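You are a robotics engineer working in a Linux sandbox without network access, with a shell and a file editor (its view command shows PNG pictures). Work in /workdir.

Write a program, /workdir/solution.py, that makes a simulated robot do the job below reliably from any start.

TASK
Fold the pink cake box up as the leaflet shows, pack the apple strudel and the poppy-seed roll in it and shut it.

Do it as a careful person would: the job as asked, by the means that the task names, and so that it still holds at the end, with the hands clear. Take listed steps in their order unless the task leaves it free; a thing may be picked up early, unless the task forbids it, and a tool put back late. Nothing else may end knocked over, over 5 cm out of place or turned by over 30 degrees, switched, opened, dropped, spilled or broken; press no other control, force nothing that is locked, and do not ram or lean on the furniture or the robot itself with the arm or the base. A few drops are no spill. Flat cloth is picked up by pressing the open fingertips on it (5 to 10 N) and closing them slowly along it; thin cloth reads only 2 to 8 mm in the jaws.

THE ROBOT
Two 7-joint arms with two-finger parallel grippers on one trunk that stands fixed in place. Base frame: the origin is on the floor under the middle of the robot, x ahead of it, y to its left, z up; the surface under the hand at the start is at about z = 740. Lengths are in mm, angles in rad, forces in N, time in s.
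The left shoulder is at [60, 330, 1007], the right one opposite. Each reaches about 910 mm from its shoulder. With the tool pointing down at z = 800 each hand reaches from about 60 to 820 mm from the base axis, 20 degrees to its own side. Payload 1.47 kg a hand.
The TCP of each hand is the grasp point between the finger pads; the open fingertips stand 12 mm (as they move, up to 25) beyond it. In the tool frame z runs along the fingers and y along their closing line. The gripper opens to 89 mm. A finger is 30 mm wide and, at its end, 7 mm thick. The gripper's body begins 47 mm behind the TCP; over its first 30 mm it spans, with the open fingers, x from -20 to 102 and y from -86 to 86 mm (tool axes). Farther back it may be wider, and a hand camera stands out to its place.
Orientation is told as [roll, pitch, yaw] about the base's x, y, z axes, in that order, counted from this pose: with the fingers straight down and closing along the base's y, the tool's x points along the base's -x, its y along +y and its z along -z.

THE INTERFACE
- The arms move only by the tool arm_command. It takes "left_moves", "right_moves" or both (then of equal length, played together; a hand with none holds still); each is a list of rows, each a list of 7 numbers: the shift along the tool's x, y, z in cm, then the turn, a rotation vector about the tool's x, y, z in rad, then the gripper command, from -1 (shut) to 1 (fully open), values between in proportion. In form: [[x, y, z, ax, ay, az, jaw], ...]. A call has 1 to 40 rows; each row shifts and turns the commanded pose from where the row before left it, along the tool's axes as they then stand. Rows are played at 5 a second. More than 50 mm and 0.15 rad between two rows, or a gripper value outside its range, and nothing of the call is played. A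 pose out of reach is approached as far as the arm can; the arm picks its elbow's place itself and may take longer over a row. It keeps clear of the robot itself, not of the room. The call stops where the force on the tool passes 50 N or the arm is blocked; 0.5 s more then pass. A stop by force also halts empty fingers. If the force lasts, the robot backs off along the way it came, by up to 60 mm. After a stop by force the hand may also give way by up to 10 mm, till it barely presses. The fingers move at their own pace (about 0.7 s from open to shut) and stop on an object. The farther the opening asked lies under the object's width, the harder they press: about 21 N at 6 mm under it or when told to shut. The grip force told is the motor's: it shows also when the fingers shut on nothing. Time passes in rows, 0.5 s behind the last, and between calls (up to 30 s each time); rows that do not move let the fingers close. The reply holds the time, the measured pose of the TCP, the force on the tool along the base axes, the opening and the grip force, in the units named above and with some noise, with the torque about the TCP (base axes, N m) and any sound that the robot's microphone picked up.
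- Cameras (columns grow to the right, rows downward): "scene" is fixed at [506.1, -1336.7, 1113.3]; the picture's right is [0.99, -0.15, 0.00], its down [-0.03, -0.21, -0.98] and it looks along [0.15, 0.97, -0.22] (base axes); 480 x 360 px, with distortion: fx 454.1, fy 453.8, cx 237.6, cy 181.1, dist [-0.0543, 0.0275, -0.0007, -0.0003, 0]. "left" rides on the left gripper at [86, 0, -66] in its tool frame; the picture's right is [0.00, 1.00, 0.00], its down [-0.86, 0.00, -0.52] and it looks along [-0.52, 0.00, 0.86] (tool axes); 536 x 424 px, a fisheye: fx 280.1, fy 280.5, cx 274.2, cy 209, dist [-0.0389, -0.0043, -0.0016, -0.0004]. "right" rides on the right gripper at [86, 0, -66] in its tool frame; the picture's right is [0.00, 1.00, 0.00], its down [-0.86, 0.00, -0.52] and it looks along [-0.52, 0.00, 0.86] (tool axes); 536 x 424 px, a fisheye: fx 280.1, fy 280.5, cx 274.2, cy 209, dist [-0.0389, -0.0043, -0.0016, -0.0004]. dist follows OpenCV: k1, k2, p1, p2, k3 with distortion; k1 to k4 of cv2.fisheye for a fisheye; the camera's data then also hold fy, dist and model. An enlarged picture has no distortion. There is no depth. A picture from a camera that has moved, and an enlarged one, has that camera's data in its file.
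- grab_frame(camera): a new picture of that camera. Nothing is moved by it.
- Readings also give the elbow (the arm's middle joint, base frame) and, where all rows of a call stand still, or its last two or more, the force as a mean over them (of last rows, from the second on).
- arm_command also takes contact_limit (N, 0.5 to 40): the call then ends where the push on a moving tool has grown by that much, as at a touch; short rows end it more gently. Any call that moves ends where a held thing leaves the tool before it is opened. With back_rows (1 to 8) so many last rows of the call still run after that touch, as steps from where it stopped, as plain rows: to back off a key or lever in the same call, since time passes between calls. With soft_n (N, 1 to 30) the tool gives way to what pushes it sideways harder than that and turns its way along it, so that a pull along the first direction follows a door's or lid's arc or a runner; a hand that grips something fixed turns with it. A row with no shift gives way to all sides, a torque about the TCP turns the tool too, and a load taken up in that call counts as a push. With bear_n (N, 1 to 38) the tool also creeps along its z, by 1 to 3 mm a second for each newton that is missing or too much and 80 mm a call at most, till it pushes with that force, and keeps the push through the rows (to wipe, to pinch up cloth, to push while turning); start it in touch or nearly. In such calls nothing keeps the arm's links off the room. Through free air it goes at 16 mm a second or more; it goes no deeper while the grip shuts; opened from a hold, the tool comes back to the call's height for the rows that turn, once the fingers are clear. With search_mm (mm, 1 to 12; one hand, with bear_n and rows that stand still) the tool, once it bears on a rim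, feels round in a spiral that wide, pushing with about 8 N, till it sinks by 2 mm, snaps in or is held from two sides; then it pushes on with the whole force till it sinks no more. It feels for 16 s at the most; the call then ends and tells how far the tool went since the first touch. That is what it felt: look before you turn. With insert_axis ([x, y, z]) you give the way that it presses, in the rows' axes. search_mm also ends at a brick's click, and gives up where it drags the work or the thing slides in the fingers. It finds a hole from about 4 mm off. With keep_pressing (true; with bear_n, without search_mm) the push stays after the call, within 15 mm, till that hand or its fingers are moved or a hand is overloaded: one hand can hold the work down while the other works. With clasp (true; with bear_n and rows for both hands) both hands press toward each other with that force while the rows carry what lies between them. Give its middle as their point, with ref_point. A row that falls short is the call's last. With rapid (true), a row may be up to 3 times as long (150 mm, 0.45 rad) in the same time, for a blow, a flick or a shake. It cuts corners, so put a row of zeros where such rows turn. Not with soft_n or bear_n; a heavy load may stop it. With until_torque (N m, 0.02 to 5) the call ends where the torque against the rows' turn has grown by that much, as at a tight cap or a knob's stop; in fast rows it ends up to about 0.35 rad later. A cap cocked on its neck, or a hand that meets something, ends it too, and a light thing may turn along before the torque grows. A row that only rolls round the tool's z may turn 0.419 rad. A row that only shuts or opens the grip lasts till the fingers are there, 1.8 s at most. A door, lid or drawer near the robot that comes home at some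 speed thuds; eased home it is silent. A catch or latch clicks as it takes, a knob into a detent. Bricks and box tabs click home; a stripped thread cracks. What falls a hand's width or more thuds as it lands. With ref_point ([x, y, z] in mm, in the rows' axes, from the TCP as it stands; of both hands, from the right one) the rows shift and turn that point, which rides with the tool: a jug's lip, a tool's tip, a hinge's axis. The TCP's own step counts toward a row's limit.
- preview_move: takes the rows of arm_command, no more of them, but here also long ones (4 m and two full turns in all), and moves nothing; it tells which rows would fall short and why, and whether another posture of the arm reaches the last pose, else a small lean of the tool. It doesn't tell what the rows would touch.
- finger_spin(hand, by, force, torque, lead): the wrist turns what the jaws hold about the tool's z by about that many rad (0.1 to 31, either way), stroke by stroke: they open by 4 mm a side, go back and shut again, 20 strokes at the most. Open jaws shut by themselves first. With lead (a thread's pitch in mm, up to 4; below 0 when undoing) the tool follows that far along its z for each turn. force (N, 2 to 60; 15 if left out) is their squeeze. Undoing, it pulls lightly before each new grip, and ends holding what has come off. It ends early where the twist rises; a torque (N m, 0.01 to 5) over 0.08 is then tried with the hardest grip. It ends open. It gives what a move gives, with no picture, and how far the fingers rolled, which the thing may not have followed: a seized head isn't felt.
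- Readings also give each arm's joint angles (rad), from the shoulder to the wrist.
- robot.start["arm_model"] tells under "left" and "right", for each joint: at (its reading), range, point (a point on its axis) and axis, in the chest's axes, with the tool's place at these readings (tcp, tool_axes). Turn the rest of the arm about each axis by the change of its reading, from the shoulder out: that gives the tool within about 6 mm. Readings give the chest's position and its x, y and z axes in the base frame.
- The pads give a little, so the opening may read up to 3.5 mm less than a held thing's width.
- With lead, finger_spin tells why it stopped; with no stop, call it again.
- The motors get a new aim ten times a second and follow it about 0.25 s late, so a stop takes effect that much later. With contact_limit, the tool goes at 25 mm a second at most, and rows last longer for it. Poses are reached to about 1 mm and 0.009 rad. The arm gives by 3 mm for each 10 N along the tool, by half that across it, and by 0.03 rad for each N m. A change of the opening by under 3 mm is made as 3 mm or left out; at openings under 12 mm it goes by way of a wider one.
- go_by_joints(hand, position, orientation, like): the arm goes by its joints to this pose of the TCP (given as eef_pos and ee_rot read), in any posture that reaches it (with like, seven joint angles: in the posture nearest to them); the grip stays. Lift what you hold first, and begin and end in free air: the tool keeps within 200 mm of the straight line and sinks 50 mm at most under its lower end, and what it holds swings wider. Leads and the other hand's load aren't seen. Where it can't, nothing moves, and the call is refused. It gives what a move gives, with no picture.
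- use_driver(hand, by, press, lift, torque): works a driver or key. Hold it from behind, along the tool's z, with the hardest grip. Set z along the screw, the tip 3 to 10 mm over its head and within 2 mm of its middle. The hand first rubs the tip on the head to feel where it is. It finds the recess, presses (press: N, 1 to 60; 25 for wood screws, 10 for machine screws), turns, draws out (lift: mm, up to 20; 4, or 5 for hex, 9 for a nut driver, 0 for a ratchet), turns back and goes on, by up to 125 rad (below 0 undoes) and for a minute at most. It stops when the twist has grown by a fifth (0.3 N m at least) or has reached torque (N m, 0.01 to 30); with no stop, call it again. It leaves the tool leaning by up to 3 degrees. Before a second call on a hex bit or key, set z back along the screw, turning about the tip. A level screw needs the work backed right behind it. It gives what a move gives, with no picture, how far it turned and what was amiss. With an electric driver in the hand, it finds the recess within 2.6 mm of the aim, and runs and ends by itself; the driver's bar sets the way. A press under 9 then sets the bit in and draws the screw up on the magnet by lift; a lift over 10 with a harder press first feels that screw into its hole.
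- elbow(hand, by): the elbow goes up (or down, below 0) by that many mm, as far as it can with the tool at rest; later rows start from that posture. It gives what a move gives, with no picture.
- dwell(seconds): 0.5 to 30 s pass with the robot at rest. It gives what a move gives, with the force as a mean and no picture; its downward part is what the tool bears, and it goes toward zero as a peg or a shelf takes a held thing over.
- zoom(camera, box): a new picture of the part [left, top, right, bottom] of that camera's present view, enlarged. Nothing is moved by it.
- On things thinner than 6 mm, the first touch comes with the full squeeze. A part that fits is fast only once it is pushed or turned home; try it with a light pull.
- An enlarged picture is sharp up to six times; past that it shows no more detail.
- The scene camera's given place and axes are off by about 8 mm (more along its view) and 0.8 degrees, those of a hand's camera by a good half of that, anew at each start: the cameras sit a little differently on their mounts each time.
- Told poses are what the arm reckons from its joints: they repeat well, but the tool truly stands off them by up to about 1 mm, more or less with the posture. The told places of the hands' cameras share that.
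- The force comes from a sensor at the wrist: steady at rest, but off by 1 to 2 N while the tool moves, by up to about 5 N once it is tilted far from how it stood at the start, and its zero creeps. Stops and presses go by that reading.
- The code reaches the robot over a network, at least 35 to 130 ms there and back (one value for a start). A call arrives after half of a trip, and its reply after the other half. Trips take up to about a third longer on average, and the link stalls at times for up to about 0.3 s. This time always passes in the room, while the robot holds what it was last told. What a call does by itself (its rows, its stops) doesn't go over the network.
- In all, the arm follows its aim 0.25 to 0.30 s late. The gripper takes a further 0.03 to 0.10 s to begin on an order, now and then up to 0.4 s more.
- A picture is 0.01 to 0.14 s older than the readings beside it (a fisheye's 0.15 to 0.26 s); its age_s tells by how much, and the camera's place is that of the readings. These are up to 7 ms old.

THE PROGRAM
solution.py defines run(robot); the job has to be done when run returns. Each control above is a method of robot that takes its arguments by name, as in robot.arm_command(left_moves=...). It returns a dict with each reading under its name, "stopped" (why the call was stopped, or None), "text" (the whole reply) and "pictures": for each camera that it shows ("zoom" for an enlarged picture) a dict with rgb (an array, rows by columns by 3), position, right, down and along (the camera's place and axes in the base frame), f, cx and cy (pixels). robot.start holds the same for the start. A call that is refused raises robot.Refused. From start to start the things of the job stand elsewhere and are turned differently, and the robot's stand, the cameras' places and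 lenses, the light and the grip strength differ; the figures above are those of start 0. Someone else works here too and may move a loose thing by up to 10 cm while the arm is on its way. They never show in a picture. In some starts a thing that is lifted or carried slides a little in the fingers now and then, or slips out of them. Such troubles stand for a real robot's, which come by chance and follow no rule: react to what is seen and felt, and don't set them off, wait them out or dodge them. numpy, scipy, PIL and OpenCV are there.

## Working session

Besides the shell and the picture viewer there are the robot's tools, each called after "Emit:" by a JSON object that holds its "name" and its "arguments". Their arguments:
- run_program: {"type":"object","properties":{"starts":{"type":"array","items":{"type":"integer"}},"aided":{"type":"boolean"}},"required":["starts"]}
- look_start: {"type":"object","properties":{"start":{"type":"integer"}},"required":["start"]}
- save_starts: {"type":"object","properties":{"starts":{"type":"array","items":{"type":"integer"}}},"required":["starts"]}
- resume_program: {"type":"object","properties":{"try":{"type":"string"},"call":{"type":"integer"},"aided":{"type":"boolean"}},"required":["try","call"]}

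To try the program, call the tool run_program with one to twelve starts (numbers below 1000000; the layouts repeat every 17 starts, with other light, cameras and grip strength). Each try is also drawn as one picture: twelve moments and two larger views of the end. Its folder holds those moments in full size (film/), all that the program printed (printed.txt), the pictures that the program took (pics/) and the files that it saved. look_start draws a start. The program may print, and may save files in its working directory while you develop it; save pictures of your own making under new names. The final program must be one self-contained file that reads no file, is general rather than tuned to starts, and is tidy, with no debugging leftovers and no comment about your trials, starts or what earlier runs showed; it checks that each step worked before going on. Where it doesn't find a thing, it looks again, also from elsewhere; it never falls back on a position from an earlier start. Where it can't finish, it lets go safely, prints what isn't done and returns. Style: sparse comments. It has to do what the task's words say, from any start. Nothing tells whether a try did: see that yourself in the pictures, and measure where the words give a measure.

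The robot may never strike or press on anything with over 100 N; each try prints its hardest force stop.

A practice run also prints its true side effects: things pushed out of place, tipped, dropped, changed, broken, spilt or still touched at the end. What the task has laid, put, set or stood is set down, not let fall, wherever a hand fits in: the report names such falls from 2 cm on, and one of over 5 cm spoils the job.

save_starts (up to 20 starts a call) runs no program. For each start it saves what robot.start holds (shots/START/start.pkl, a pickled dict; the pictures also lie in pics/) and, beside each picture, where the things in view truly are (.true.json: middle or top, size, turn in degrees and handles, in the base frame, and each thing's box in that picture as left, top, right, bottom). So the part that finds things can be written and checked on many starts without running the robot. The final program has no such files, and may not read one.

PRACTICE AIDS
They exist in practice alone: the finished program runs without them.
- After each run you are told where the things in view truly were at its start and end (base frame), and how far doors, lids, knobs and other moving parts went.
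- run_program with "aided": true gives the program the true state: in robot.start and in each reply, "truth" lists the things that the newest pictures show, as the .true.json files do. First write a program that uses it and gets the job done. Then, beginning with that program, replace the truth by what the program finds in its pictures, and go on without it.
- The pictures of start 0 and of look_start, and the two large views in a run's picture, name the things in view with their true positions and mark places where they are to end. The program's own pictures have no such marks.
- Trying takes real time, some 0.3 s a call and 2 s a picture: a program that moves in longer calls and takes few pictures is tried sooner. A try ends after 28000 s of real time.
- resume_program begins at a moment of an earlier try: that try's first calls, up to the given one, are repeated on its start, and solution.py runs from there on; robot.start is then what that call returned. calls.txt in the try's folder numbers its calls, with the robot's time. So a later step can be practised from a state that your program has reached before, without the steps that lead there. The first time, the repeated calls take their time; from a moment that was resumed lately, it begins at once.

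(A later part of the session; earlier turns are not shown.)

```bash
cd /workdir; cat my/b_vision.py
```

```text
COUNTER = 740.0
BOARD = COUNTER + 14
CARD = 3.0
SPLAYED = -35.0


def mirrored(*half):
    return np.array([*half, *[(-x, y) for x, y in half[::-1]]], float)


def cut_pattern():
    """Each panel of the flat blank: its parent, the way out from its crease, and its outline, begun on the crease."""
    panels = {
        'floor': (None, Y, mirrored((91.5, -96.5), (91.5, 96.5))),
        'front wall': ('floor', Y, mirrored((94, 96.5), (94, 144.5))),
        'wall top': ('front wall', Y, mirrored((90, 144.5), (90, 151.5))),
        'inner wall': ('wall top', Y, mirrored((90, 151.5), (87, 196.5), (69, 196.5), (69, 199.5), (34, 199.5), (34, 196.5))),
        'back wall': ('floor', -Y, mirrored((91.5, -96.5), (91.5, -144.5))),
        'lid': ('back wall', -Y, mirrored((87, -144.5), (87, -327.5))),
        'flap': ('lid', -Y, mirrored((81.5, -327.5), (70, -367)))}
    for name, sign in (('near', -1), ('far', 1)):
        side = name + ' side'
        for panel, parent, way, outline in (
                ('side', 'floor', sign * X, ((91.5, -93.3), (139.5, -93.3), (139.5, 93.3), (91.5, 93.3))),
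                ('front ear', side, Y, ((95, 93.3), (138.5, 93.3), (138.5, 132), (128.5, 152), (95, 152))),
                ('back ear', side, -Y, ((95, -93.3), (138.5, -93.3), (138.5, -128), (128, -147.5), (95, -147.5))),
                ('wing', 'lid', sign * X, ((87, -150.5), (94, -152.5), (102, -157.5), (109, -164.5), (118, -177.5),
                                           (126, -194.5), (126, -305), (87, -320)))):
            panels[f'{name} {panel}'] = parent, way, np.array(outline, float) * (sign, 1)
    return panels


def grid(xs, ys):
    return np.stack(np.meshgrid(xs, ys, [0.0]), -1).reshape(-1, 3)


def steps(half, step):
    return np.arange(-(half // step), half // step + 1) * float(step)


class Sheet:
    """A flat outline, with points along its rim and over its face."""

    def __init__(self, outline, thickness):
        self.thickness = thickness
        corners = np.c_[outline, np.zeros(len(outline))]
        sense = np.sign(cv2.contourArea(outline.astype(np.float32), True))
        loop, rim, normal = [], [], []
        for a, b in zip(corners, np.roll(corners, -1, 0)):
            length = np.linalg.norm(b - a)
            loop += list(np.linspace(a, b, 1 + int(length / 12), endpoint=False))
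            for s in steps(length / 2 - 3, 5):
                rim.append((a + b) / 2 + s * unit(b - a))
                normal.append(sense * np.cross(unit(b - a), Z))
        self.loop, self.rim, self.normal = np.array(loop), np.array(rim), np.array(normal)
        half = np.ptp(outline, axis=0) / 2
        points = (corners.min(0) + corners.max(0)) / 2 + grid(steps(half[0] - 2, 20), steps(half[1] - 2, 20))
        self.face = points[[cv2.pointPolygonTest(outline.astype(np.float32), (x, y), False) > 0 for x, y, _ in points]]


class Frame:
    """A place on the counter and a turn about the vertical."""

    def __init__(self, x, y, yaw, z=COUNTER):
        self.origin, self.yaw = vec(x, y, z), yaw

    @property
    def R(self):
        return turn(Z, self.yaw)

    def at(self, *p):
        return self.origin + self.R @ vec(*p)

    def way(self, x, y):
        return self.R @ vec(x, y, 0)

    def local(self, point):
        return (point - self.origin) @ self.R


class Box(Frame):
    """The box as it is folded so far. Its origin lies under the middle of its floor, y points to the front wall."""

    name = 'pink cake box'
    PANELS = cut_pattern()
    SHEETS = {name: Sheet(outline, CARD) for name, (_, _, outline) in PANELS.items()}

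    def __init__(self, *place):
        super().__init__(*place)
        self.angles = dict.fromkeys(self.PANELS, 0.0)
        self.on_back = False

    @property
    def raised(self):
        return self.on_back or self.angles['back wall'] > 0

    def tray(self, tilt):
        """The axes and the middle of the floor when the box is rocked back by so much."""
        R = self.R @ turn(X, tilt)
        return R, self.at(0, -96.5, CARD / 2) + 96.5 * R[:, 1]

    def parts(self):
        placed = {None: self.tray(self.on_back * self.angles['back wall'])}
        for name, (parent, way, outline) in self.PANELS.items():
            R, t = placed[parent]
            if self.angles[name]:
                fold, hinge = turn(vec(way[1], -way[0], 0), self.angles[name]), vec(*outline[0], 0)
                R, t = R @ fold, t + R @ (hinge - fold @ hinge)
            placed[name] = R, t
        return [(self.SHEETS[name], *placed[name]) for name in self.PANELS]

    def holds(self, thing):
        return np.abs(self.local(thing.origin)[:2]).max() < 85

    def probes(self):
        points = np.vstack([sheet.face @ R.T + t for sheet, R, t in self.parts()])
        return self.local(points), np.full(len(points), 1 / len(points))

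    @staticmethod
    def colour(view):
        """How much each pixel has the thing's colour, how that counts in a search, and where it can be told."""
        return view.pink, np.clip(4 * view.pink - 2.8, -1, 1) * view.known, view.known


class Pastry(Frame):
    """A bar with rounded edges, 150 mm long along its x."""

    LAYERS = [(z, Sheet(mirrored((x, -y), (x, y)), 0)) for x, y, z in ((74, 25, 12), (74, 25, 21), (74, 18, 29))]

    def __init__(self, name, *place):
        super().__init__(*place)
        self.name = name

    def parts(self):
        return [(sheet, self.R, self.origin + height * Z) for height, sheet in self.LAYERS]

    @staticmethod
    def probes():
        groups = ((grid(steps(64, 16), (-15, 0, 15)) + 26 * Z, 1), (grid(steps(64, 16), (-41, 41)) + 12 * Z, -0.6),
                  (grid((-92, 92), (-15, 0, 15)) + 12 * Z, -0.6))
        return np.vstack([points for points, _ in groups]), np.hstack([[weight / len(points)] * len(points) for points, weight in groups])

    def colour(self, view):
        tint, match = (view.brown, view.brown) if self.name == 'poppy-seed roll' else (view.bright, view.crust)
        return tint, np.clip(match, 0, 1) * view.known, view.clear


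def mottling(image):
    """How much the image varies in every direction at once, as spots do but neither edges nor grain."""
    dy, dx = np.gradient(cv2.GaussianBlur(image, (0, 0), 1.5) - cv2.GaussianBlur(image, (0, 0), 5))
    xx, xy, yy = (cv2.GaussianBlur(product, (0, 0), 3) for product in (dx * dx, dx * dy, dy * dy))
    return np.sqrt(np.maximum((xx + yy) / 2 - np.hypot((xx - yy) / 2, xy), 0))


class View:
    """A hand camera's picture. `mount` corrects the camera's told place (mm) and axes (degrees)."""

    def __init__(self, picture, mount):
        self.lens, self.mount = picture, mount
        self.told = np.array([picture[k] for k in ('right', 'down', 'along')], float).T
        self.rgb = cv2.GaussianBlur(picture['rgb'].astype(np.float32), (0, 0), 0.8) + 1

    @property
    def eye(self):
        return np.array(self.lens['position'], float) + self.told @ self.mount[:3]

    def project(self, points):
        lens = self.lens
        x, y, z = np.moveaxis((points - self.eye) @ (self.told @ cv2.Rodrigues(np.radians(self.mount[3:]))[0]), -1, 0)
        r = np.sqrt(x * x + y * y) + 1e-9
        t = np.minimum(np.arctan2(r, z), 1.5)
        scale = t * np.polyval([*lens['dist'][::-1], 1], t * t) / r
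        return np.stack([lens['cx'] + lens['f'] * x * scale, lens['cy'] + lens['fy'] * y * scale], -1)

    @staticmethod
    def read(image, pixels):
        flat = pixels.reshape(-1, pixels.shape[-2], 2).astype(np.float32)
        return cv2.remap(image, flat, None, cv2.INTER_LINEAR).reshape(*pixels.shape[:-1], *image.shape[2:])

    def wood(self):
        """The colour of the counter's top."""
        colours = self.read(self.rgb, self.project(grid(range(450, 750, 10), range(-400, 400, 10)) + COUNTER * Z))
        R, G, B = colours.T
        return np.median(colours[(G > 35) & (B < 0.86 * G) & (R < 1.6 * G)], axis=0)

    def sort_colours(self, wood):
        R, G, B = np.moveaxis(self.rgb / wood, -1, 0)
        red, blue = R / G, B / G
        rows, columns = np.indices(G.shape)
        down, right = (rows - self.lens['cy']) / self.lens['fy'], (columns - self.lens['cx']) / self.lens['f']
        dark = ndimage.binary_dilation(ndimage.binary_opening(R < 0.24, iterations=3), iterations=2)
        grey = ndimage.binary_dilation(ndimage.binary_opening((red < 0.93) & (blue > 1.2), iterations=3), iterations=3)
        self.clear = ((down < 0.58) & (np.hypot(down, right) < 0.98) & ~dark).astype(np.float32)
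        self.known = self.clear * ~grey
        self.pink = np.clip(np.minimum((blue - 1) / 0.5, (3.38 * red + 1.42 * blue - 4.8) / 0.8), 0, 1.5)
        brown = np.clip(np.minimum(np.log(R / B) / 0.55, np.log(red) / 0.3), 0, 1.2)
        glossy = cv2.morphologyEx(cv2.blur(brown, (3, 3)), cv2.MORPH_CLOSE, cv2.getStructuringElement(cv2.MORPH_ELLIPSE, (45, 45)))
        self.brown = np.maximum(brown, glossy * np.clip((red - 0.98) / 0.06, 0, 1) * (self.pink < 0.7) * (G < 1.1))
        self.woody = np.where((np.abs(red - 1) < 0.08) & (np.abs(blue - 1) < 0.12) & (G > 0.5), 1, -1) * self.known * (self.pink < 0.8)
        exposure = np.median(np.r_[G[self.woody > 0], 1])
        self.bright = np.clip(np.log(R / exposure) / 0.3, -2, 2) - 2 * self.pink
        around = cv2.medianBlur(np.clip(self.rgb[..., 1], 1, 255).astype(np.uint8), 161)
        paler = np.log(self.rgb[..., 1] / around) / 0.25
        mottled = mottling(np.log(R / B))
        mottled = (mottled - np.median(np.r_[mottled[self.woody > 0], 0])) / 0.003
        self.crust = np.clip([paler, mottled, 1 - np.maximum(blue - 1.33, red - 1.05) / 0.1], 0, 1).prod(0)

    def faces(self, thing):
        """The thing's sheets, each moved to its face that looks at the camera."""
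        eye = self.eye
        return [(sheet, R, t + R[:, 2] * np.sign((eye - t) @ R[:, 2]) * sheet.thickness / 2) for sheet, R, t in thing.parts()]

    def draw(self, thing):
        mask = np.zeros(self.known.shape, np.float32)
        for sheet, R, t in self.faces(thing):
            cv2.fillPoly(mask, [np.round(self.project(sheet.loop @ R.T + t) * 16).astype(np.int32)], 1, shift=4)
        return mask

    def rim(self, thing, outward=0):
        return self.project(np.vstack([(sheet.rim + outward * sheet.normal) @ R.T + t for sheet, R, t in self.faces(thing)]))

    def edges(self, thing, reach):
        """For the points of the thing's silhouette: their numbers, the normals, and where the picture has the edge."""
        rim, mask = self.rim(thing), self.draw(thing)
        ahead = self.project(np.vstack([(sheet.rim + np.cross(Z, sheet.normal)) @ R.T + t for sheet, R, t in self.faces(thing)])) - rim
        normal = ahead[:, ::-1] * (1, -1) / (np.linalg.norm(ahead, axis=1, keepdims=True) + 1e-9)
        normal *= np.where(((self.rim(thing, 1) - rim) * normal).sum(1, keepdims=True) < 0, -1, 1)
        across = steps(reach + 4, 0.5)
        lines = rim[:, None] + across[:, None] * normal[:, None]
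        drawn = self.read(mask, lines)
        free = (drawn[:, (across >= 1.5) & (across <= 6)].max(1) < 0.5) & (drawn[:, (across <= -1) & (across >= -4)].min(1) > 0.5)
        tint, _, known = (self.read(image, lines) for image in thing.colour(self))
        known = ndimage.minimum_filter1d(known, 15) > 0.9
        step = ndimage.correlate1d(tint, np.r_[np.ones(6), 0, -np.ones(6)] / 6, mode='nearest') * known
        step[:, np.abs(across) > reach] = 0
        best = np.argmax(step * (1 - 0.3 * np.abs(across) / reach), axis=1)
        fall = np.maximum(-np.gradient(tint, axis=1), 0) ** 2 * (np.abs(across - across[best, None]) <= 2.5) + 1e-12
        expected = free & known[:, len(across) // 2]
        found = np.flatnonzero(free & (step[np.arange(len(best)), best] > 0.3))
        return found, normal[found], (rim + normal * (fall @ across / fall.sum(1))[:, None])[found], expected.sum()


def sweep(thing, views, half, step, turns, edge=-np.inf):
    """The best place within reach of the thing's present one, for each of the turns, best first."""
    points, weights = thing.probes()
    shifts, found = grid(steps(half[0], step), steps(half[1], step)), []
    maps = [thing.colour(view)[1] for view in views]
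    for yaw in thing.yaw + turns:
        places = thing.origin + shifts[:, None] + points @ turn(Z, yaw).T
        score = sum(view.read(image, view.project(places)) @ weights for view, image in zip(views, maps)) / len(views)
        score -= 1e-5 * (np.linalg.norm(shifts, axis=1) + 3 * abs(yaw - thing.yaw)) + (thing.origin[0] + shifts[:, 0] < edge)
        found.append((score.max(), thing.origin + shifts[score.argmax()], yaw))
    return sorted(found, key=lambda f: -f[0])


def search(thing, views, half, turns, edge):
    """Moves the thing to where it covers its colour best, behind the counter's edge."""
    finer = []
    for _, thing.origin, thing.yaw in sweep(thing, views, half, 14, turns, edge)[:4]:
        finer.append(sweep(thing, views, (16, 16), 4, steps(6, 2))[0])
    score, thing.origin, thing.yaw = max(finer, key=lambda f: f[0])
    return score


def fit(thing, views, loose=None, mounts=(), near=100):
    """Lays the thing's silhouette on the pictures' edges. Frees the loose panels by so many degrees, and the mounts.

    Returns the share of the silhouette that lies on an edge, and how far off the thing's ends may be."""
    loose = loose or {}
    first = np.r_[thing.origin[:2], thing.yaw, [thing.angles[name] for name in loose], np.zeros(6 * len(mounts))]
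    doubt = np.r_[near, near, near / 3, list(loose.values()), np.tile([3, 3, 3, 0.4, 0.4, 0.4], len(mounts))]

    def misfit(values):
        thing.origin, thing.yaw = vec(*values[:2], thing.origin[2]), values[2]
        for name, angle in zip(loose, values[3:]):
            thing.angles[name] = angle
        for mount, part in zip(mounts, values[3 + len(loose):].reshape(-1, 6)):
            mount[:] = part
        off = np.concatenate([((view.rim(thing)[found] - edge) * normal).sum(1) for view, (found, normal, edge, _) in zip(views, seen)])
        return np.r_[np.sign(off) * np.sqrt(np.log1p((off / scale) ** 2)) * scale / 2, (values - first) / doubt]

    values = first.copy()
    values[len(first) - 6 * len(mounts):] = np.ravel(mounts)
    for reach, scale in ((14, 4), (8, 2), (4, 1), (3, 0.7)):
        seen = [view.edges(thing, reach) for view in views]
        result = least_squares(misfit, values, x_scale=doubt, max_nfev=8)
        values = result.x
        off = misfit(values)[:-len(first)]
    spread = np.linalg.inv(result.jac.T @ result.jac)
    share = (np.abs(off) < 0.45).sum() / max(sum(s[3] for s in seen), 30)
    return share, np.sqrt(spread[0, 0] + spread[1, 1] + 3.5 ** 2 * spread[2, 2])


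def lengthwise(view, pastry, image, end):
    """Shifts along the pastry, and what the image holds that far beyond its end."""
    shifts = steps(30, 1)
    points = grid(end * (75 + shifts), steps(12, 3)) + 28 * Z
    return shifts, view.read(image, view.project(pastry.origin + points @ pastry.R.T)).reshape(-1, len(shifts)).mean(0)


def centre(pastry, view):
    """Slides the pastry along itself to where both of its ends lie on an edge."""
    falls = []
    for end in (1, -1):
        shifts, tint = lengthwise(view, pastry, pastry.colour(view)[0], end)
        falls.append(ndimage.correlate1d(tint, [1, 1, 1, 1, 0, -1, -1, -1, -1], mode='nearest')[::end])
    pastry.origin = pastry.at(shifts[np.argmax(np.sqrt(np.maximum(falls, 0.1)).prod(0))], 0, 0)


def scan(box, views, panels):
    """Sets the panels to the angle whose silhouette fits the pictures best."""
    angles, scores, maps = np.arange(0, 121, 3), [], [box.colour(view)[1] for view in views]
    for angle in angles:
        box.angles.update(dict.fromkeys(panels, float(angle)))
        scores.append(sum((view.draw(box) * match).sum() for view, match in zip(views, maps)))
    box.angles.update(dict.fromkeys(panels, float(angles[np.argmax(np.array(scores) - 0.1 * np.abs(angles - 90))])))


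def scan_ear(box, view, ear):
    """An ear that is folded in shows as the line of its cut edge over the pink floor."""
    angles, scores = np.arange(30, 121, 3), []
    x, y = np.sign(box.PANELS[ear][2][0])
    line = np.array([[(138.5 * x, along * y, off) for along in range(104, 131, 2)] for off in (-4.5, 0, 4.5)])
    for angle in angles:
        box.angles[ear] = float(angle)
        _, R, t = box.parts()[list(box.PANELS).index(ear)]
        before, on, behind = view.read(view.pink, view.project(line @ R.T + t)).mean(1)
        scores.append(min(before, behind) - on)
    box.angles[ear] = float(angles[np.argmax(scores)]) if max(scores) > 0.25 else SPLAYED


def counter_edge(views):
    xs = np.arange(250, 600, 2.0)
    votes = sum(view.read(view.woody, view.project(grid(xs, range(-450, 400, 10)) + COUNTER * Z)) for view in views)
    return xs[np.argmin(np.cumsum(votes.reshape(-1, len(xs)).sum(0)))]
```

```bash
cd /workdir; sed -n 1,420p my/c_job.py
```

```text
FRONT = ('front wall', 'wall top', 'inner wall')
BACK = ('lid', 'back wall')
SIDES = {'near': -1, 'far': 1}
EAR_FOLDED = 68
CARRIED = 64
GRIP = 46
FORK = 36


class Sight(Motion):
    """Keeps track of the box and the pastries with the hands' cameras."""

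    def __init__(self, robot):
        super().__init__(robot)
        self.mount, self.wood = {h: np.zeros(6) for h in HANDS}, {}
        self.box = Box(600, -200, 0)
        self.pastries = [Pastry(name, 640, 130, 0, BOARD) for name in ('apple strudel', 'poppy-seed roll')]

    def look(self, hand):
        self.wait(0.5)
        view = View(self.call('grab_frame', camera=hand)['pictures'][hand], self.mount[hand])
        if hand not in self.wood:
            self.wood[hand] = view.wood()
        view.sort_colours(self.wood[hand])
        return view

    def watch(self, hand, target, side=X, distance=330, slant=0):
        """Looks down at the target, slanting toward the side on which the camera is."""
        self.park(OTHER[hand])
        R, shoulder = leaning(upright(side), side, slant - 15), self.arm[hand].shoulder
        offset = R @ (distance * vec(sin(15), 0, -cos(15)) - vec(86, 0, -66))
        for lean in range(0, 50, 3):
            tilt = leaning(np.eye(3), shoulder - target, lean)
            if np.linalg.norm(target + tilt @ (offset - 247 * R[:, 2]) - shoulder) < 670:
                break
        self.travel(hand, (target + tilt @ offset, tilt @ R, 89))
        return self.look(hand)

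    def survey(self):
        """Finds the counter's edge, the blank and the pastries."""
        views = []
        for dx, dy in ((0, 0), (-60, -130), (60, 130)):
            views += [self.watch('left', vec(670 + dx, 130 + dy, COUNTER), distance=460),
                      self.watch('right', vec(560 + dx, -250 + dy, COUNTER), distance=430)]
            self.box = Box(600, -200, 0)
            for pastry in self.pastries:
                pastry.origin = vec(640, 100, BOARD)
            self.edge = counter_edge(views)
            if (search(self.box, views[-1:], (230, 380), steps(179, 8), self.edge) > 0.45
                    and all(search(pastry, views[-2:-1], (260, 330), steps(89, 12), self.edge) > 0.45 for pastry in self.pastries)):
                for pastry in self.pastries:
                    fit(pastry, views[-2:-1])
                return
        raise Upset('the blank and the pastries were not all found')

    def calibrate(self, hand):
        """Learns from three views of the flat blank how the camera sits on its mount."""
        views = [self.watch(hand, self.box.at(0, y, 0), *view) for y, *view in ((-80, X, 330, 0), (-60, -Y, 240, 25), (0, Y, 240, 25))]
        self.mount[hand][:] = 0
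        search(self.box, views, (140, 140), steps(40, 8), self.edge)
        if fit(self.box, views, mounts=[self.mount[hand]])[0] < 0.8:
            raise Upset(f"the {hand} camera's views of the blank do not agree")

    def inspect(self, *folds):
        """Finds the box and measures the given folds. In one view alone, a flat panel may look like a half raised one."""
        box = self.box
        distance = 400 if box.raised else 330
        spots = [(0, -80)] + [(110, -190)] * any(not panels[0].endswith(' ear') for panels in folds)
        for wide, shift in ((False, 0), (True, 0), (True, -130), (True, 130)):
            if shift or not wide:
                views = [self.watch('right', box.at(*spot, 0) + shift * Y, distance=distance + abs(shift) / 2) for spot in spots]
            fits = []
            for on_back in (False, True) if box.raised and not box.angles['lid'] else (False,):
                guess = copy.deepcopy(box)
                guess.on_back = on_back
                if wide:
                    search(guess, views, (210, 210), steps(56, 8), self.edge)
                fit(guess, views)
                for panels in folds:
                    scan_ear(guess, views[0], panels[0]) if panels[0].endswith(' ear') else scan(guess, views, panels)
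                fits.append((*fit(guess, views, {name: 3 for name, angle in guess.angles.items() if angle}), guess))
            share, doubt, guess = max(fits, key=lambda f: f[0])
            if share > 0.7 and doubt < 2:
                vars(box).update(vars(guess), on_back=guess.on_back and guess.angles['back wall'] > 0)
                return self.inspect_lid() if box.angles['lid'] > 72 else None
        raise Upset('the box was not found')

    def inspect_lid(self):
        """A lid that stands a little ajar shows only in a flat view."""
        box = self.box
        view = self.watch('right', box.at(0, 0, 30), box.way(0, -1), 330, 58)
        box.angles.update({'back wall': 90.0, 'flap': 90.0})
        scan(box, [view], ['lid'])
        if fit(box, [view], {'lid': 3}, near=3)[0] < 0.6:
            raise Upset('the lid was not made out')

    def find(self, pastry):
        """Finds the pastry from close above, after a search from higher up if it is not there."""
        last = pastry.origin
        for target in (None, last, self.box.origin, vec(620, 130, COUNTER), vec(560, 250, COUNTER)):
            if target is not None:
                pastry.origin = vec(*target[:2], BOARD)
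                if search(pastry, [self.watch('left', target, distance=430)], (200, 260), steps(89, 12), self.edge) < 0.45:
                    continue
            view, before = self.watch('left', pastry.origin, distance=300), (pastry.origin, pastry.yaw)
            if search(pastry, [view], (115, 115), steps(89, 12), self.edge) > 0.45:
                fits, views, supports = [], [view], [COUNTER + CARD if self.box.holds(pastry) else BOARD]
                if not self.box.holds(pastry) and (last[2] != BOARD or np.linalg.norm(pastry.origin - last) > 25):
                    # It has left its place, and only a second view tells what it lies on now.
                    across = pastry.way(0, 1 if pastry.way(0, 1)[0] > 0 else -1)
                    views.append(self.watch('left', pastry.origin, across, 300, -20))
                    supports.append(COUNTER)
                for support in supports:
                    pastry.origin = vec(*pastry.origin[:2], support)
                    fit(pastry, views)
                    centre(pastry, view)
                    fits.append((fit(pastry, views, near=3)[0], pastry.origin, pastry.yaw))
                share, pastry.origin, pastry.yaw = max(fits, key=lambda f: f[0])
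                if share > 0.4:
                    return
            pastry.origin, pastry.yaw = before
        raise Upset(f'the {pastry.name} was not found')

    @staticmethod
    def confirm(thing, view, near=1.5):
        """Checks that the thing has stayed in its place."""
        before = thing.origin, thing.yaw
        share, _ = fit(thing, [view], {'back wall': 3} if getattr(thing, 'on_back', False) else None, near=near)
        if share < 0.4 or np.linalg.norm(thing.origin - before[0]) > 6 * near:
            thing.origin, thing.yaw = before
            raise Upset(f'the {thing.name} has moved')


class Crease:
    """A crease that lies on the counter, with the panel that is to be folded about it."""

    def __init__(self, point, inward, length):
        self.point, self.inward, self.length = point + CARD / 2 * Z, inward, length

    def outward(self, angle):
        return sin(angle) * Z - cos(angle) * self.inward

    def onward(self, angle):
        return cos(angle) * Z + sin(angle) * self.inward

    def face(self, angle, radius):
        """A point of the panel's outer face when it is folded up by the angle."""
        return self.point + radius * self.outward(angle) - CARD / 2 * self.onward(angle)


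class Folding(Sight):
    """Folds with the shut fingers of one hand while the other holds the card down."""

    holding, locked = None, False

    def tip_at(self, hand, R, corner, point, force=0 * Z):
        return self.against(hand, (point - corner, R, 0), force)

    def aloof(self, pose):
        """The pose, drawn back along the fingers till it is above whatever part of the box stands up."""
        p, R, opening = pose
        height = COUNTER + (260 if self.box.raised else 0)
        return p + R[:, 2] * max(height - p[2], 0) / R[2, 2], R, opening

    def lower(self, hand, pose):
        """Comes down to just over the pose, feeling for anything in the way."""
        self.travel(hand, self.aloof(raised(pose, 120)))
        self.go(hand, raised(pose, 120), raised(pose, 62))
        self.go(hand, raised(pose, 5), contact_limit=8)

    def hold(self, hand, spot, newtons, brace=0 * Z):
        """Presses the card on the counter, leaning away from the other hand. Pressing a raised lid rocks the box onto its back."""
        box = self.box
        point, force = box.at(*spot, CARD), newtons * Z + brace
        if hand == 'left':
            way, lean = self.lean_needed(hand, point, 650)
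            R = leaning(upright(-way), way, max(lean, 25))
        else:
            R = leaning(upright(box.way(0, -1)), box.way(0, -1), 20)
        pose = point - tip_corner(R, -Z), R, 0
        if box.raised:
            hinge, way_in = box.at(0, -96.5, 0), []
            for angle in np.linspace(box.angles['back wall'] + 10, 2, 6):
                rock = turn(box.way(-1, 0), angle)
                tool = R if hand == 'left' else rock @ R
                way_in.append((hinge + rock @ (point - hinge) - tool @ R.T @ tip_corner(R, -Z), tool, 0))
            self.travel(hand, self.aloof(way_in[0]))
            self.go(hand, *way_in, contact_limit=8)
            box.on_back = True
        else:
            way_in = [raised(pose, 120), raised(pose, 10)]
            self.lower(hand, pose)
        self.go(hand, pose, *[self.against(hand, pose, force * k) for k in (0.3, 0.6, 1, 1)])
        self.holding = hand, [pose, *way_in[::-1]], force
        self.bear()

    def bear(self):
        hand, _, force = self.holding
        for _ in range(3):
            missing = force - self.force(hand)
            if np.linalg.norm(missing) < 3:
                break
            self.go(hand, *[self.against(hand, self.aim[hand], missing * k) for k in (0.5, 1, 1)])
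        dbg(self, 'hold', hand)
        if self.force(hand)[2] < 0.7 * force[2]:
            raise Upset('the card is not held')

    def carry_on(self, hand):
        """A stop takes the push off the holding hand, too."""
        if self.holding:
            self.bear()

    def draw_back(self, hand):
        if 3 < self.width(hand) < 30:
            self.jaws(hand, 40)
        p, R, opening = self.aim[hand]
        if p[2] < COUNTER + 100:
            p = p - 40 * R[:, 2]
        way, lean = self.lean_needed(hand, p)
        above = self.aloof((vec(*p[:2], max(p[2], COUNTER + 150)) + 40 * way * (lean > 0), R, opening))
        if above[0][2] > self.aim[hand][0][2] + 20:
            try:
                self.go(hand, (p, R, opening), above)
            except Upset:
                if self.aim[hand][0][2] < COUNTER + 110:
                    raise

    def clear(self):
        """Draws both hands back, the holding one last."""
        holder, way_out, _ = self.holding or (OTHER[self.last], None, None)
        self.holding = None
        try:
            self.draw_back(OTHER[holder])
            if way_out and self.box.raised:
                self.park(OTHER[holder])
        finally:
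            if way_out:
                self.go(holder, *way_out)
            self.draw_back(holder)

    def drag(self, start, run):
        """Presses the shut fingers lightly on the card and slides it along."""
        way, lean = max((self.lean_needed('right', p) for p in (start, start + run)), key=lambda v: v[1])
        R = leaning(upright(-Y), way, max(lean, 5))
        at = partial(self.tip_at, 'right', R, tip_corner(R, -Z))
        self.lower('right', at(start))
        path = [at(start + run * s, 7 * Z - 3 * unit(run)) for s in np.linspace(0, 1, 2 + int(np.linalg.norm(run) / 20))]
        self.go('right', at(start), at(start, 7 * Z), *path, path[-1])
        dbg(self, 'dragged', 'right')
        self.go('right', at(start + run), at(start + run + 130 * Z))

    def place(self, goal, slack=15):
        """Walks the box to the goal, one end at a time, the leading end first."""
        box = self.box
        front = 40 if box.angles['near side'] else 120
        for _ in range(10):
            spots = []
            for y in (front, -270):
                x = next((x for x in range(0, 80, 10) if box.at(x * (not box.angles['near side']), y, 0)[0] > self.edge + 25), 0)
                spots.append((box.at(x, y, CARD), goal.at(x, y, 0) - box.at(x, y, 0), box.way(0, np.sign(y))))
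            if max(np.linalg.norm(run) for _, run, _ in spots) < slack:
                return
            start, run, _ = max(spots, key=lambda s: np.linalg.norm(s[1]) + 0.5 * s[1] @ s[2])
            self.drag(start, run)
            box.origin = box.origin + 0.7 * run
            self.inspect()
            slack = 15
        raise Upset('the box could not be slid to its place')

    def pry_up(self, hand, crease, R, push, moment):
        """Lifts a flat panel by the friction of the fingers on its edge. Returns how far the box slid."""
        corner, length = tip_corner(R, crease.inward - 2 * Z), crease.length
        at = partial(self.tip_at, hand, R, corner)

        def pry(a, share=1.0, bearing=0.0):
            force = share * (push * crease.outward(a) - min(a / 12, 1) * moment / length * crease.onward(a))
            return at(crease.face(a, length - share * push / 5) + moved, force + bearing * Z)

        start, moved = crease.face(0, length + 7), 0 * Z
        self.go(hand, at(start + 110 * Z), at(start + 20 * Z), at(start + 5 * Z), at(start, 1.5 * Z),
                pry(0, 0.1, 3), pry(0, 0.5, 4), *[pry(0, 1, 4)] * 2)
        for _ in range(4):
            missing = push + self.force(hand) @ crease.inward
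            dbg(self, 'catch', hand, round(missing, 1))
            if abs(missing) < 0.13 * push:
                break
            moved = moved + 0.7 * missing * crease.inward
            if np.linalg.norm(moved) > 12:
                raise Upset("the fingers did not catch the panel's edge")
            self.go(hand, *[pry(0, 1, 4)] * 2)
        self.go(hand, *[pry(a) for a in (0, 4, 8, 12, 17, 23, 30, 38, 46, 54, 62)])
        p, tool = self.pose(hand)
        reached = p + tool @ R.T @ corner - crease.point
        slid = np.clip(reached @ crease.inward + np.sqrt(max((length - push / 8) ** 2 - reached[2] ** 2, 0)), -4, 8)
        dbg(self, 'pried', hand, round(slid, 1))
        if self.force(hand) @ crease.outward(60) < 0.25 * push:
            raise Upset("the fingers lost the panel's edge")
        self.go(hand, pry(52, 0.7), pry(40, 0.4), pry(28, 0), at(crease.face(25, length + 10) + slid * crease.inward))
        return slid * crease.inward

    def fold_over(self, hand, panel, crease, R, angle, slide=0 * Z, last_push=5):
        """Takes a panel from behind and folds it far over, so that it springs back to about upright."""
        at, length = partial(self.tip_at, hand, R, tip_corner(R, crease.inward - 2 * Z)), crease.length
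        behind = crease.face(25, length + 10) + slide
        if self.box.angles[panel] < 18:
            moved, path = slide + self.pry_up(hand, crease, R, 15, 255), []
        else:
            moved, path = slide + 2 * crease.inward, [at(behind + 90 * Z)]
        path += [at(behind + moved - slide - 15 * Z)] * 2
        for a in (22, 28, 35, 43, *np.linspace(52, angle, 10)):
            point = crease.face(a, length) + np.interp(a, (22, 52), (10, 7)) * R[:, 2] if a < 95 else crease.face(a, length - 7)
            way = crease.inward if a < 95 else crease.onward(a)
            path.append(at(point + moved, -np.interp(a, (22, 35, 138, 150), (3, 5, 5, last_push)) * way))
        self.go(hand, *path)
        self.wait(5)
        dbg(self, 'over', hand)
        free = crease.face(75, length + 15) + moved
        self.go(hand, *[at(crease.face(a, length - 7) + moved) for a in (angle - 25, 105)], at(free), at(free + 70 * Z))

    def ready(self, hand, pose, spot, newtons, brace=0 * Z):
        """Brings the folding hand to the pose and has the other hold the card at the spot."""
        if self.box.raised:
            self.park(hand)
            self.hold(OTHER[hand], spot, newtons, brace)
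            self.travel(hand, self.aloof(pose))
            self.go(hand, pose, contact_limit=8)
            dbg(self, 'still', OTHER[hand])
        else:
            self.park(OTHER[hand])
            self.travel(hand, pose)
            self.hold(OTHER[hand], spot, newtons, brace)
        self.confirm(self.box, self.look(hand))

    def fold_side(self, name, more):
        box, side = self.box, SIDES[name]
        inward, back = box.way(-side, 0), box.way(0, -1)
        R = leaning(leaning(upright(back), back, 15), inward, 5 if side < 0 else 12)
        self.ready('right', (box.at(150 * side, -40, 140), R, 0), (-30 * side, 45), 25, 7 * inward)
        self.fold_over('right', name + ' side', Crease(box.at(91.5 * side, 15, 0), inward, 48), R, 156 + more, 65 * back, 18)
        box.angles.update({f'{name} {end} ear': SPLAYED for end in ('front', 'back')})

    def ear_path(self, hand, side, end, angle):
        """A sweep of the shut fingers round the ear's upright crease."""
        box = self.box
        way, lean = self.lean_needed(hand, box.at(135 * side, 130 * end, 0))
        R = leaning(upright(box.way(1, 0) if hand == 'left' else box.way(0, -1)), way, lean)
        tip, path = tip_length(0) * R[:, 2], []
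        for a in np.linspace(-65, angle, 15):
            along, normal = box.way(-side * sin(a), end * cos(a)), box.way(-side * cos(a), -end * sin(a))
            half = 1.5 + (14 * (abs(sin(a)) + abs(cos(a))) if a < 90 else (tip_corner(R, normal) - tip) @ normal)
            path.append((box.at(96 * side, 93.3 * end, 22) + 36 * along - half * normal - tip, R, 0))
        return path

    def fold_ears(self, name, more):
        hand, end, spot = ('left', 1, (0, -60)) if name == 'front' else ('right', -1, (-30, 45))
        sides = [sign for side, sign in SIDES.items() if self.box.angles[f'{side} {name} ear'] < EAR_FOLDED]
        self.ready(hand, raised(self.ear_path(hand, sides[0], end, 160)[0], 100), spot, 25)
        for side in sides:
            path = self.ear_path(hand, side, end, 160 + more)
            self.go(hand, raised(path[0], 80))
            self.go(hand, *path, path[-1], step=30)
            dbg(self, 'ear', hand)
            self.go(hand, *path[-2:7:-2], raised(path[8], 80), step=30)

    def front_tool(self):
        back = self.box.way(-1, 0)
        return leaning(upright(-back), back, self.lean_along('left', self.box.at(0, 55, 0), back, 19))

    def straddle(self, inner, height, outer=None, force=0 * Z, roll=0, wall=90):
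        """The left hand's inner fingertip and outer pad at these places across the front wall, which stands at `wall`."""
        box, opening = self.box, 0 if outer is None else outer - inner
        R, tilt = leaning(self.front_tool(), box.way(0, 1), roll), leaning(np.eye(3), box.way(0, 1), 90 - wall)
        offset = box.R @ vec(0, inner + opening / 2 - 96.5, height) - R @ vec(-15, 0, tip_length(opening))
        return self.against('left', (box.at(0, 96.5, 0) + tilt @ offset, tilt @ R, opening), force)

    def raise_front(self):
        """Lifts the inner wall by its edge, pushes the front wall up by it and opens the fingers over both."""
        box, level, go, straddle = self.box, self.front_tool(), partial(self.go, 'left'), self.straddle
        inward = box.way(0, -1)
        R = leaning(level, inward, 5)
        self.ready('left', (box.at(0, 205, 140), R, 0), (0, -60), 25)
        moved = self.pry_up('left', Crease(box.at(0, 144.5, 0), inward, 52), R, 12, 175) if box.angles['inner wall'] < 10 else 0 * Z
        wall = Crease(box.at(0, 96.5, 0) + moved, inward, 48)
        box.origin = box.origin + moved / 2

        def raising(a, bend, force):
            """The fingers behind the inner wall's end while the front wall stands at a."""
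            top = wall.point + 48 * wall.outward(a) + 7 * wall.outward(a + 0.84 * bend) - 1.5 * wall.onward(a + bend)
            tool = leaning(level, inward, np.interp(a, (30, 80), (-20, 0)))
            point = top + 45 * wall.outward(a + bend) - 10 * wall.outward(max(a + bend, 70))
            return self.tip_at('left', tool, tip_corner(tool, inward - 2 * Z), point, -force * wall.onward(a + bend))

        first = raising(0, 25, 0)
        go((first[0] - 6 * inward, *first[1:]), first, raising(0, 42, 1), *[raising(a, 57, 2.3) for a in range(8, 90, 10)])
        dbg(self, 'front up', 'left')
        go(straddle(68, 69, force=2 * Z - 2 * inward), straddle(64, 62, force=4 * Z))
        go(*[straddle(64, 62, y, 4 * Z) for y in (75, 86, 97, 108, 108)])
        dbg(self, 'open', 'left')
        go(*[straddle(*p, 3 * Z) for p in ((60, 52, 108), (59, 42, 106), (60, 33, 103))], step=5)

    def take_front_again(self):
        """Straddles a front wall that has sprung back half way, and sets it upright."""
        box, wall = self.box, np.clip(self.box.angles['front wall'], 54, 90)
        self.ready('left', (box.at(0, 205, 140), self.front_tool(), 0), (0, -60), 25)
        self.go('left', *[self.straddle(62, height, 110, wall=wall) for height in (120, 120, 70)])
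        self.go('left', self.straddle(62, 42, 110, roll=(wall - 54) / 2, wall=wall), self.straddle(57, 44, 101, roll=28),
                self.straddle(58, 42, 100, roll=10), self.straddle(59, 33, 101, 3 * Z), step=5)
        dbg(self, 'again', 'left')

    def fold_front(self, more):
        """Raises the front wall, rolls the inner wall over the ears and presses its tabs into the slots."""
        go, straddle, inward = partial(self.go, 'left'), self.straddle, self.box.way(0, -1)
        if sum(self.box.angles[name] for name in FRONT) < 120:
            self.raise_front()
        else:
            self.take_front_again()
        go(*[straddle(*p, 3 * Z) for p in ((63, 24, 101), (65, 16, 100), (67, 8, 100))], step=5)
        for rise in (7, 9, 11):
```

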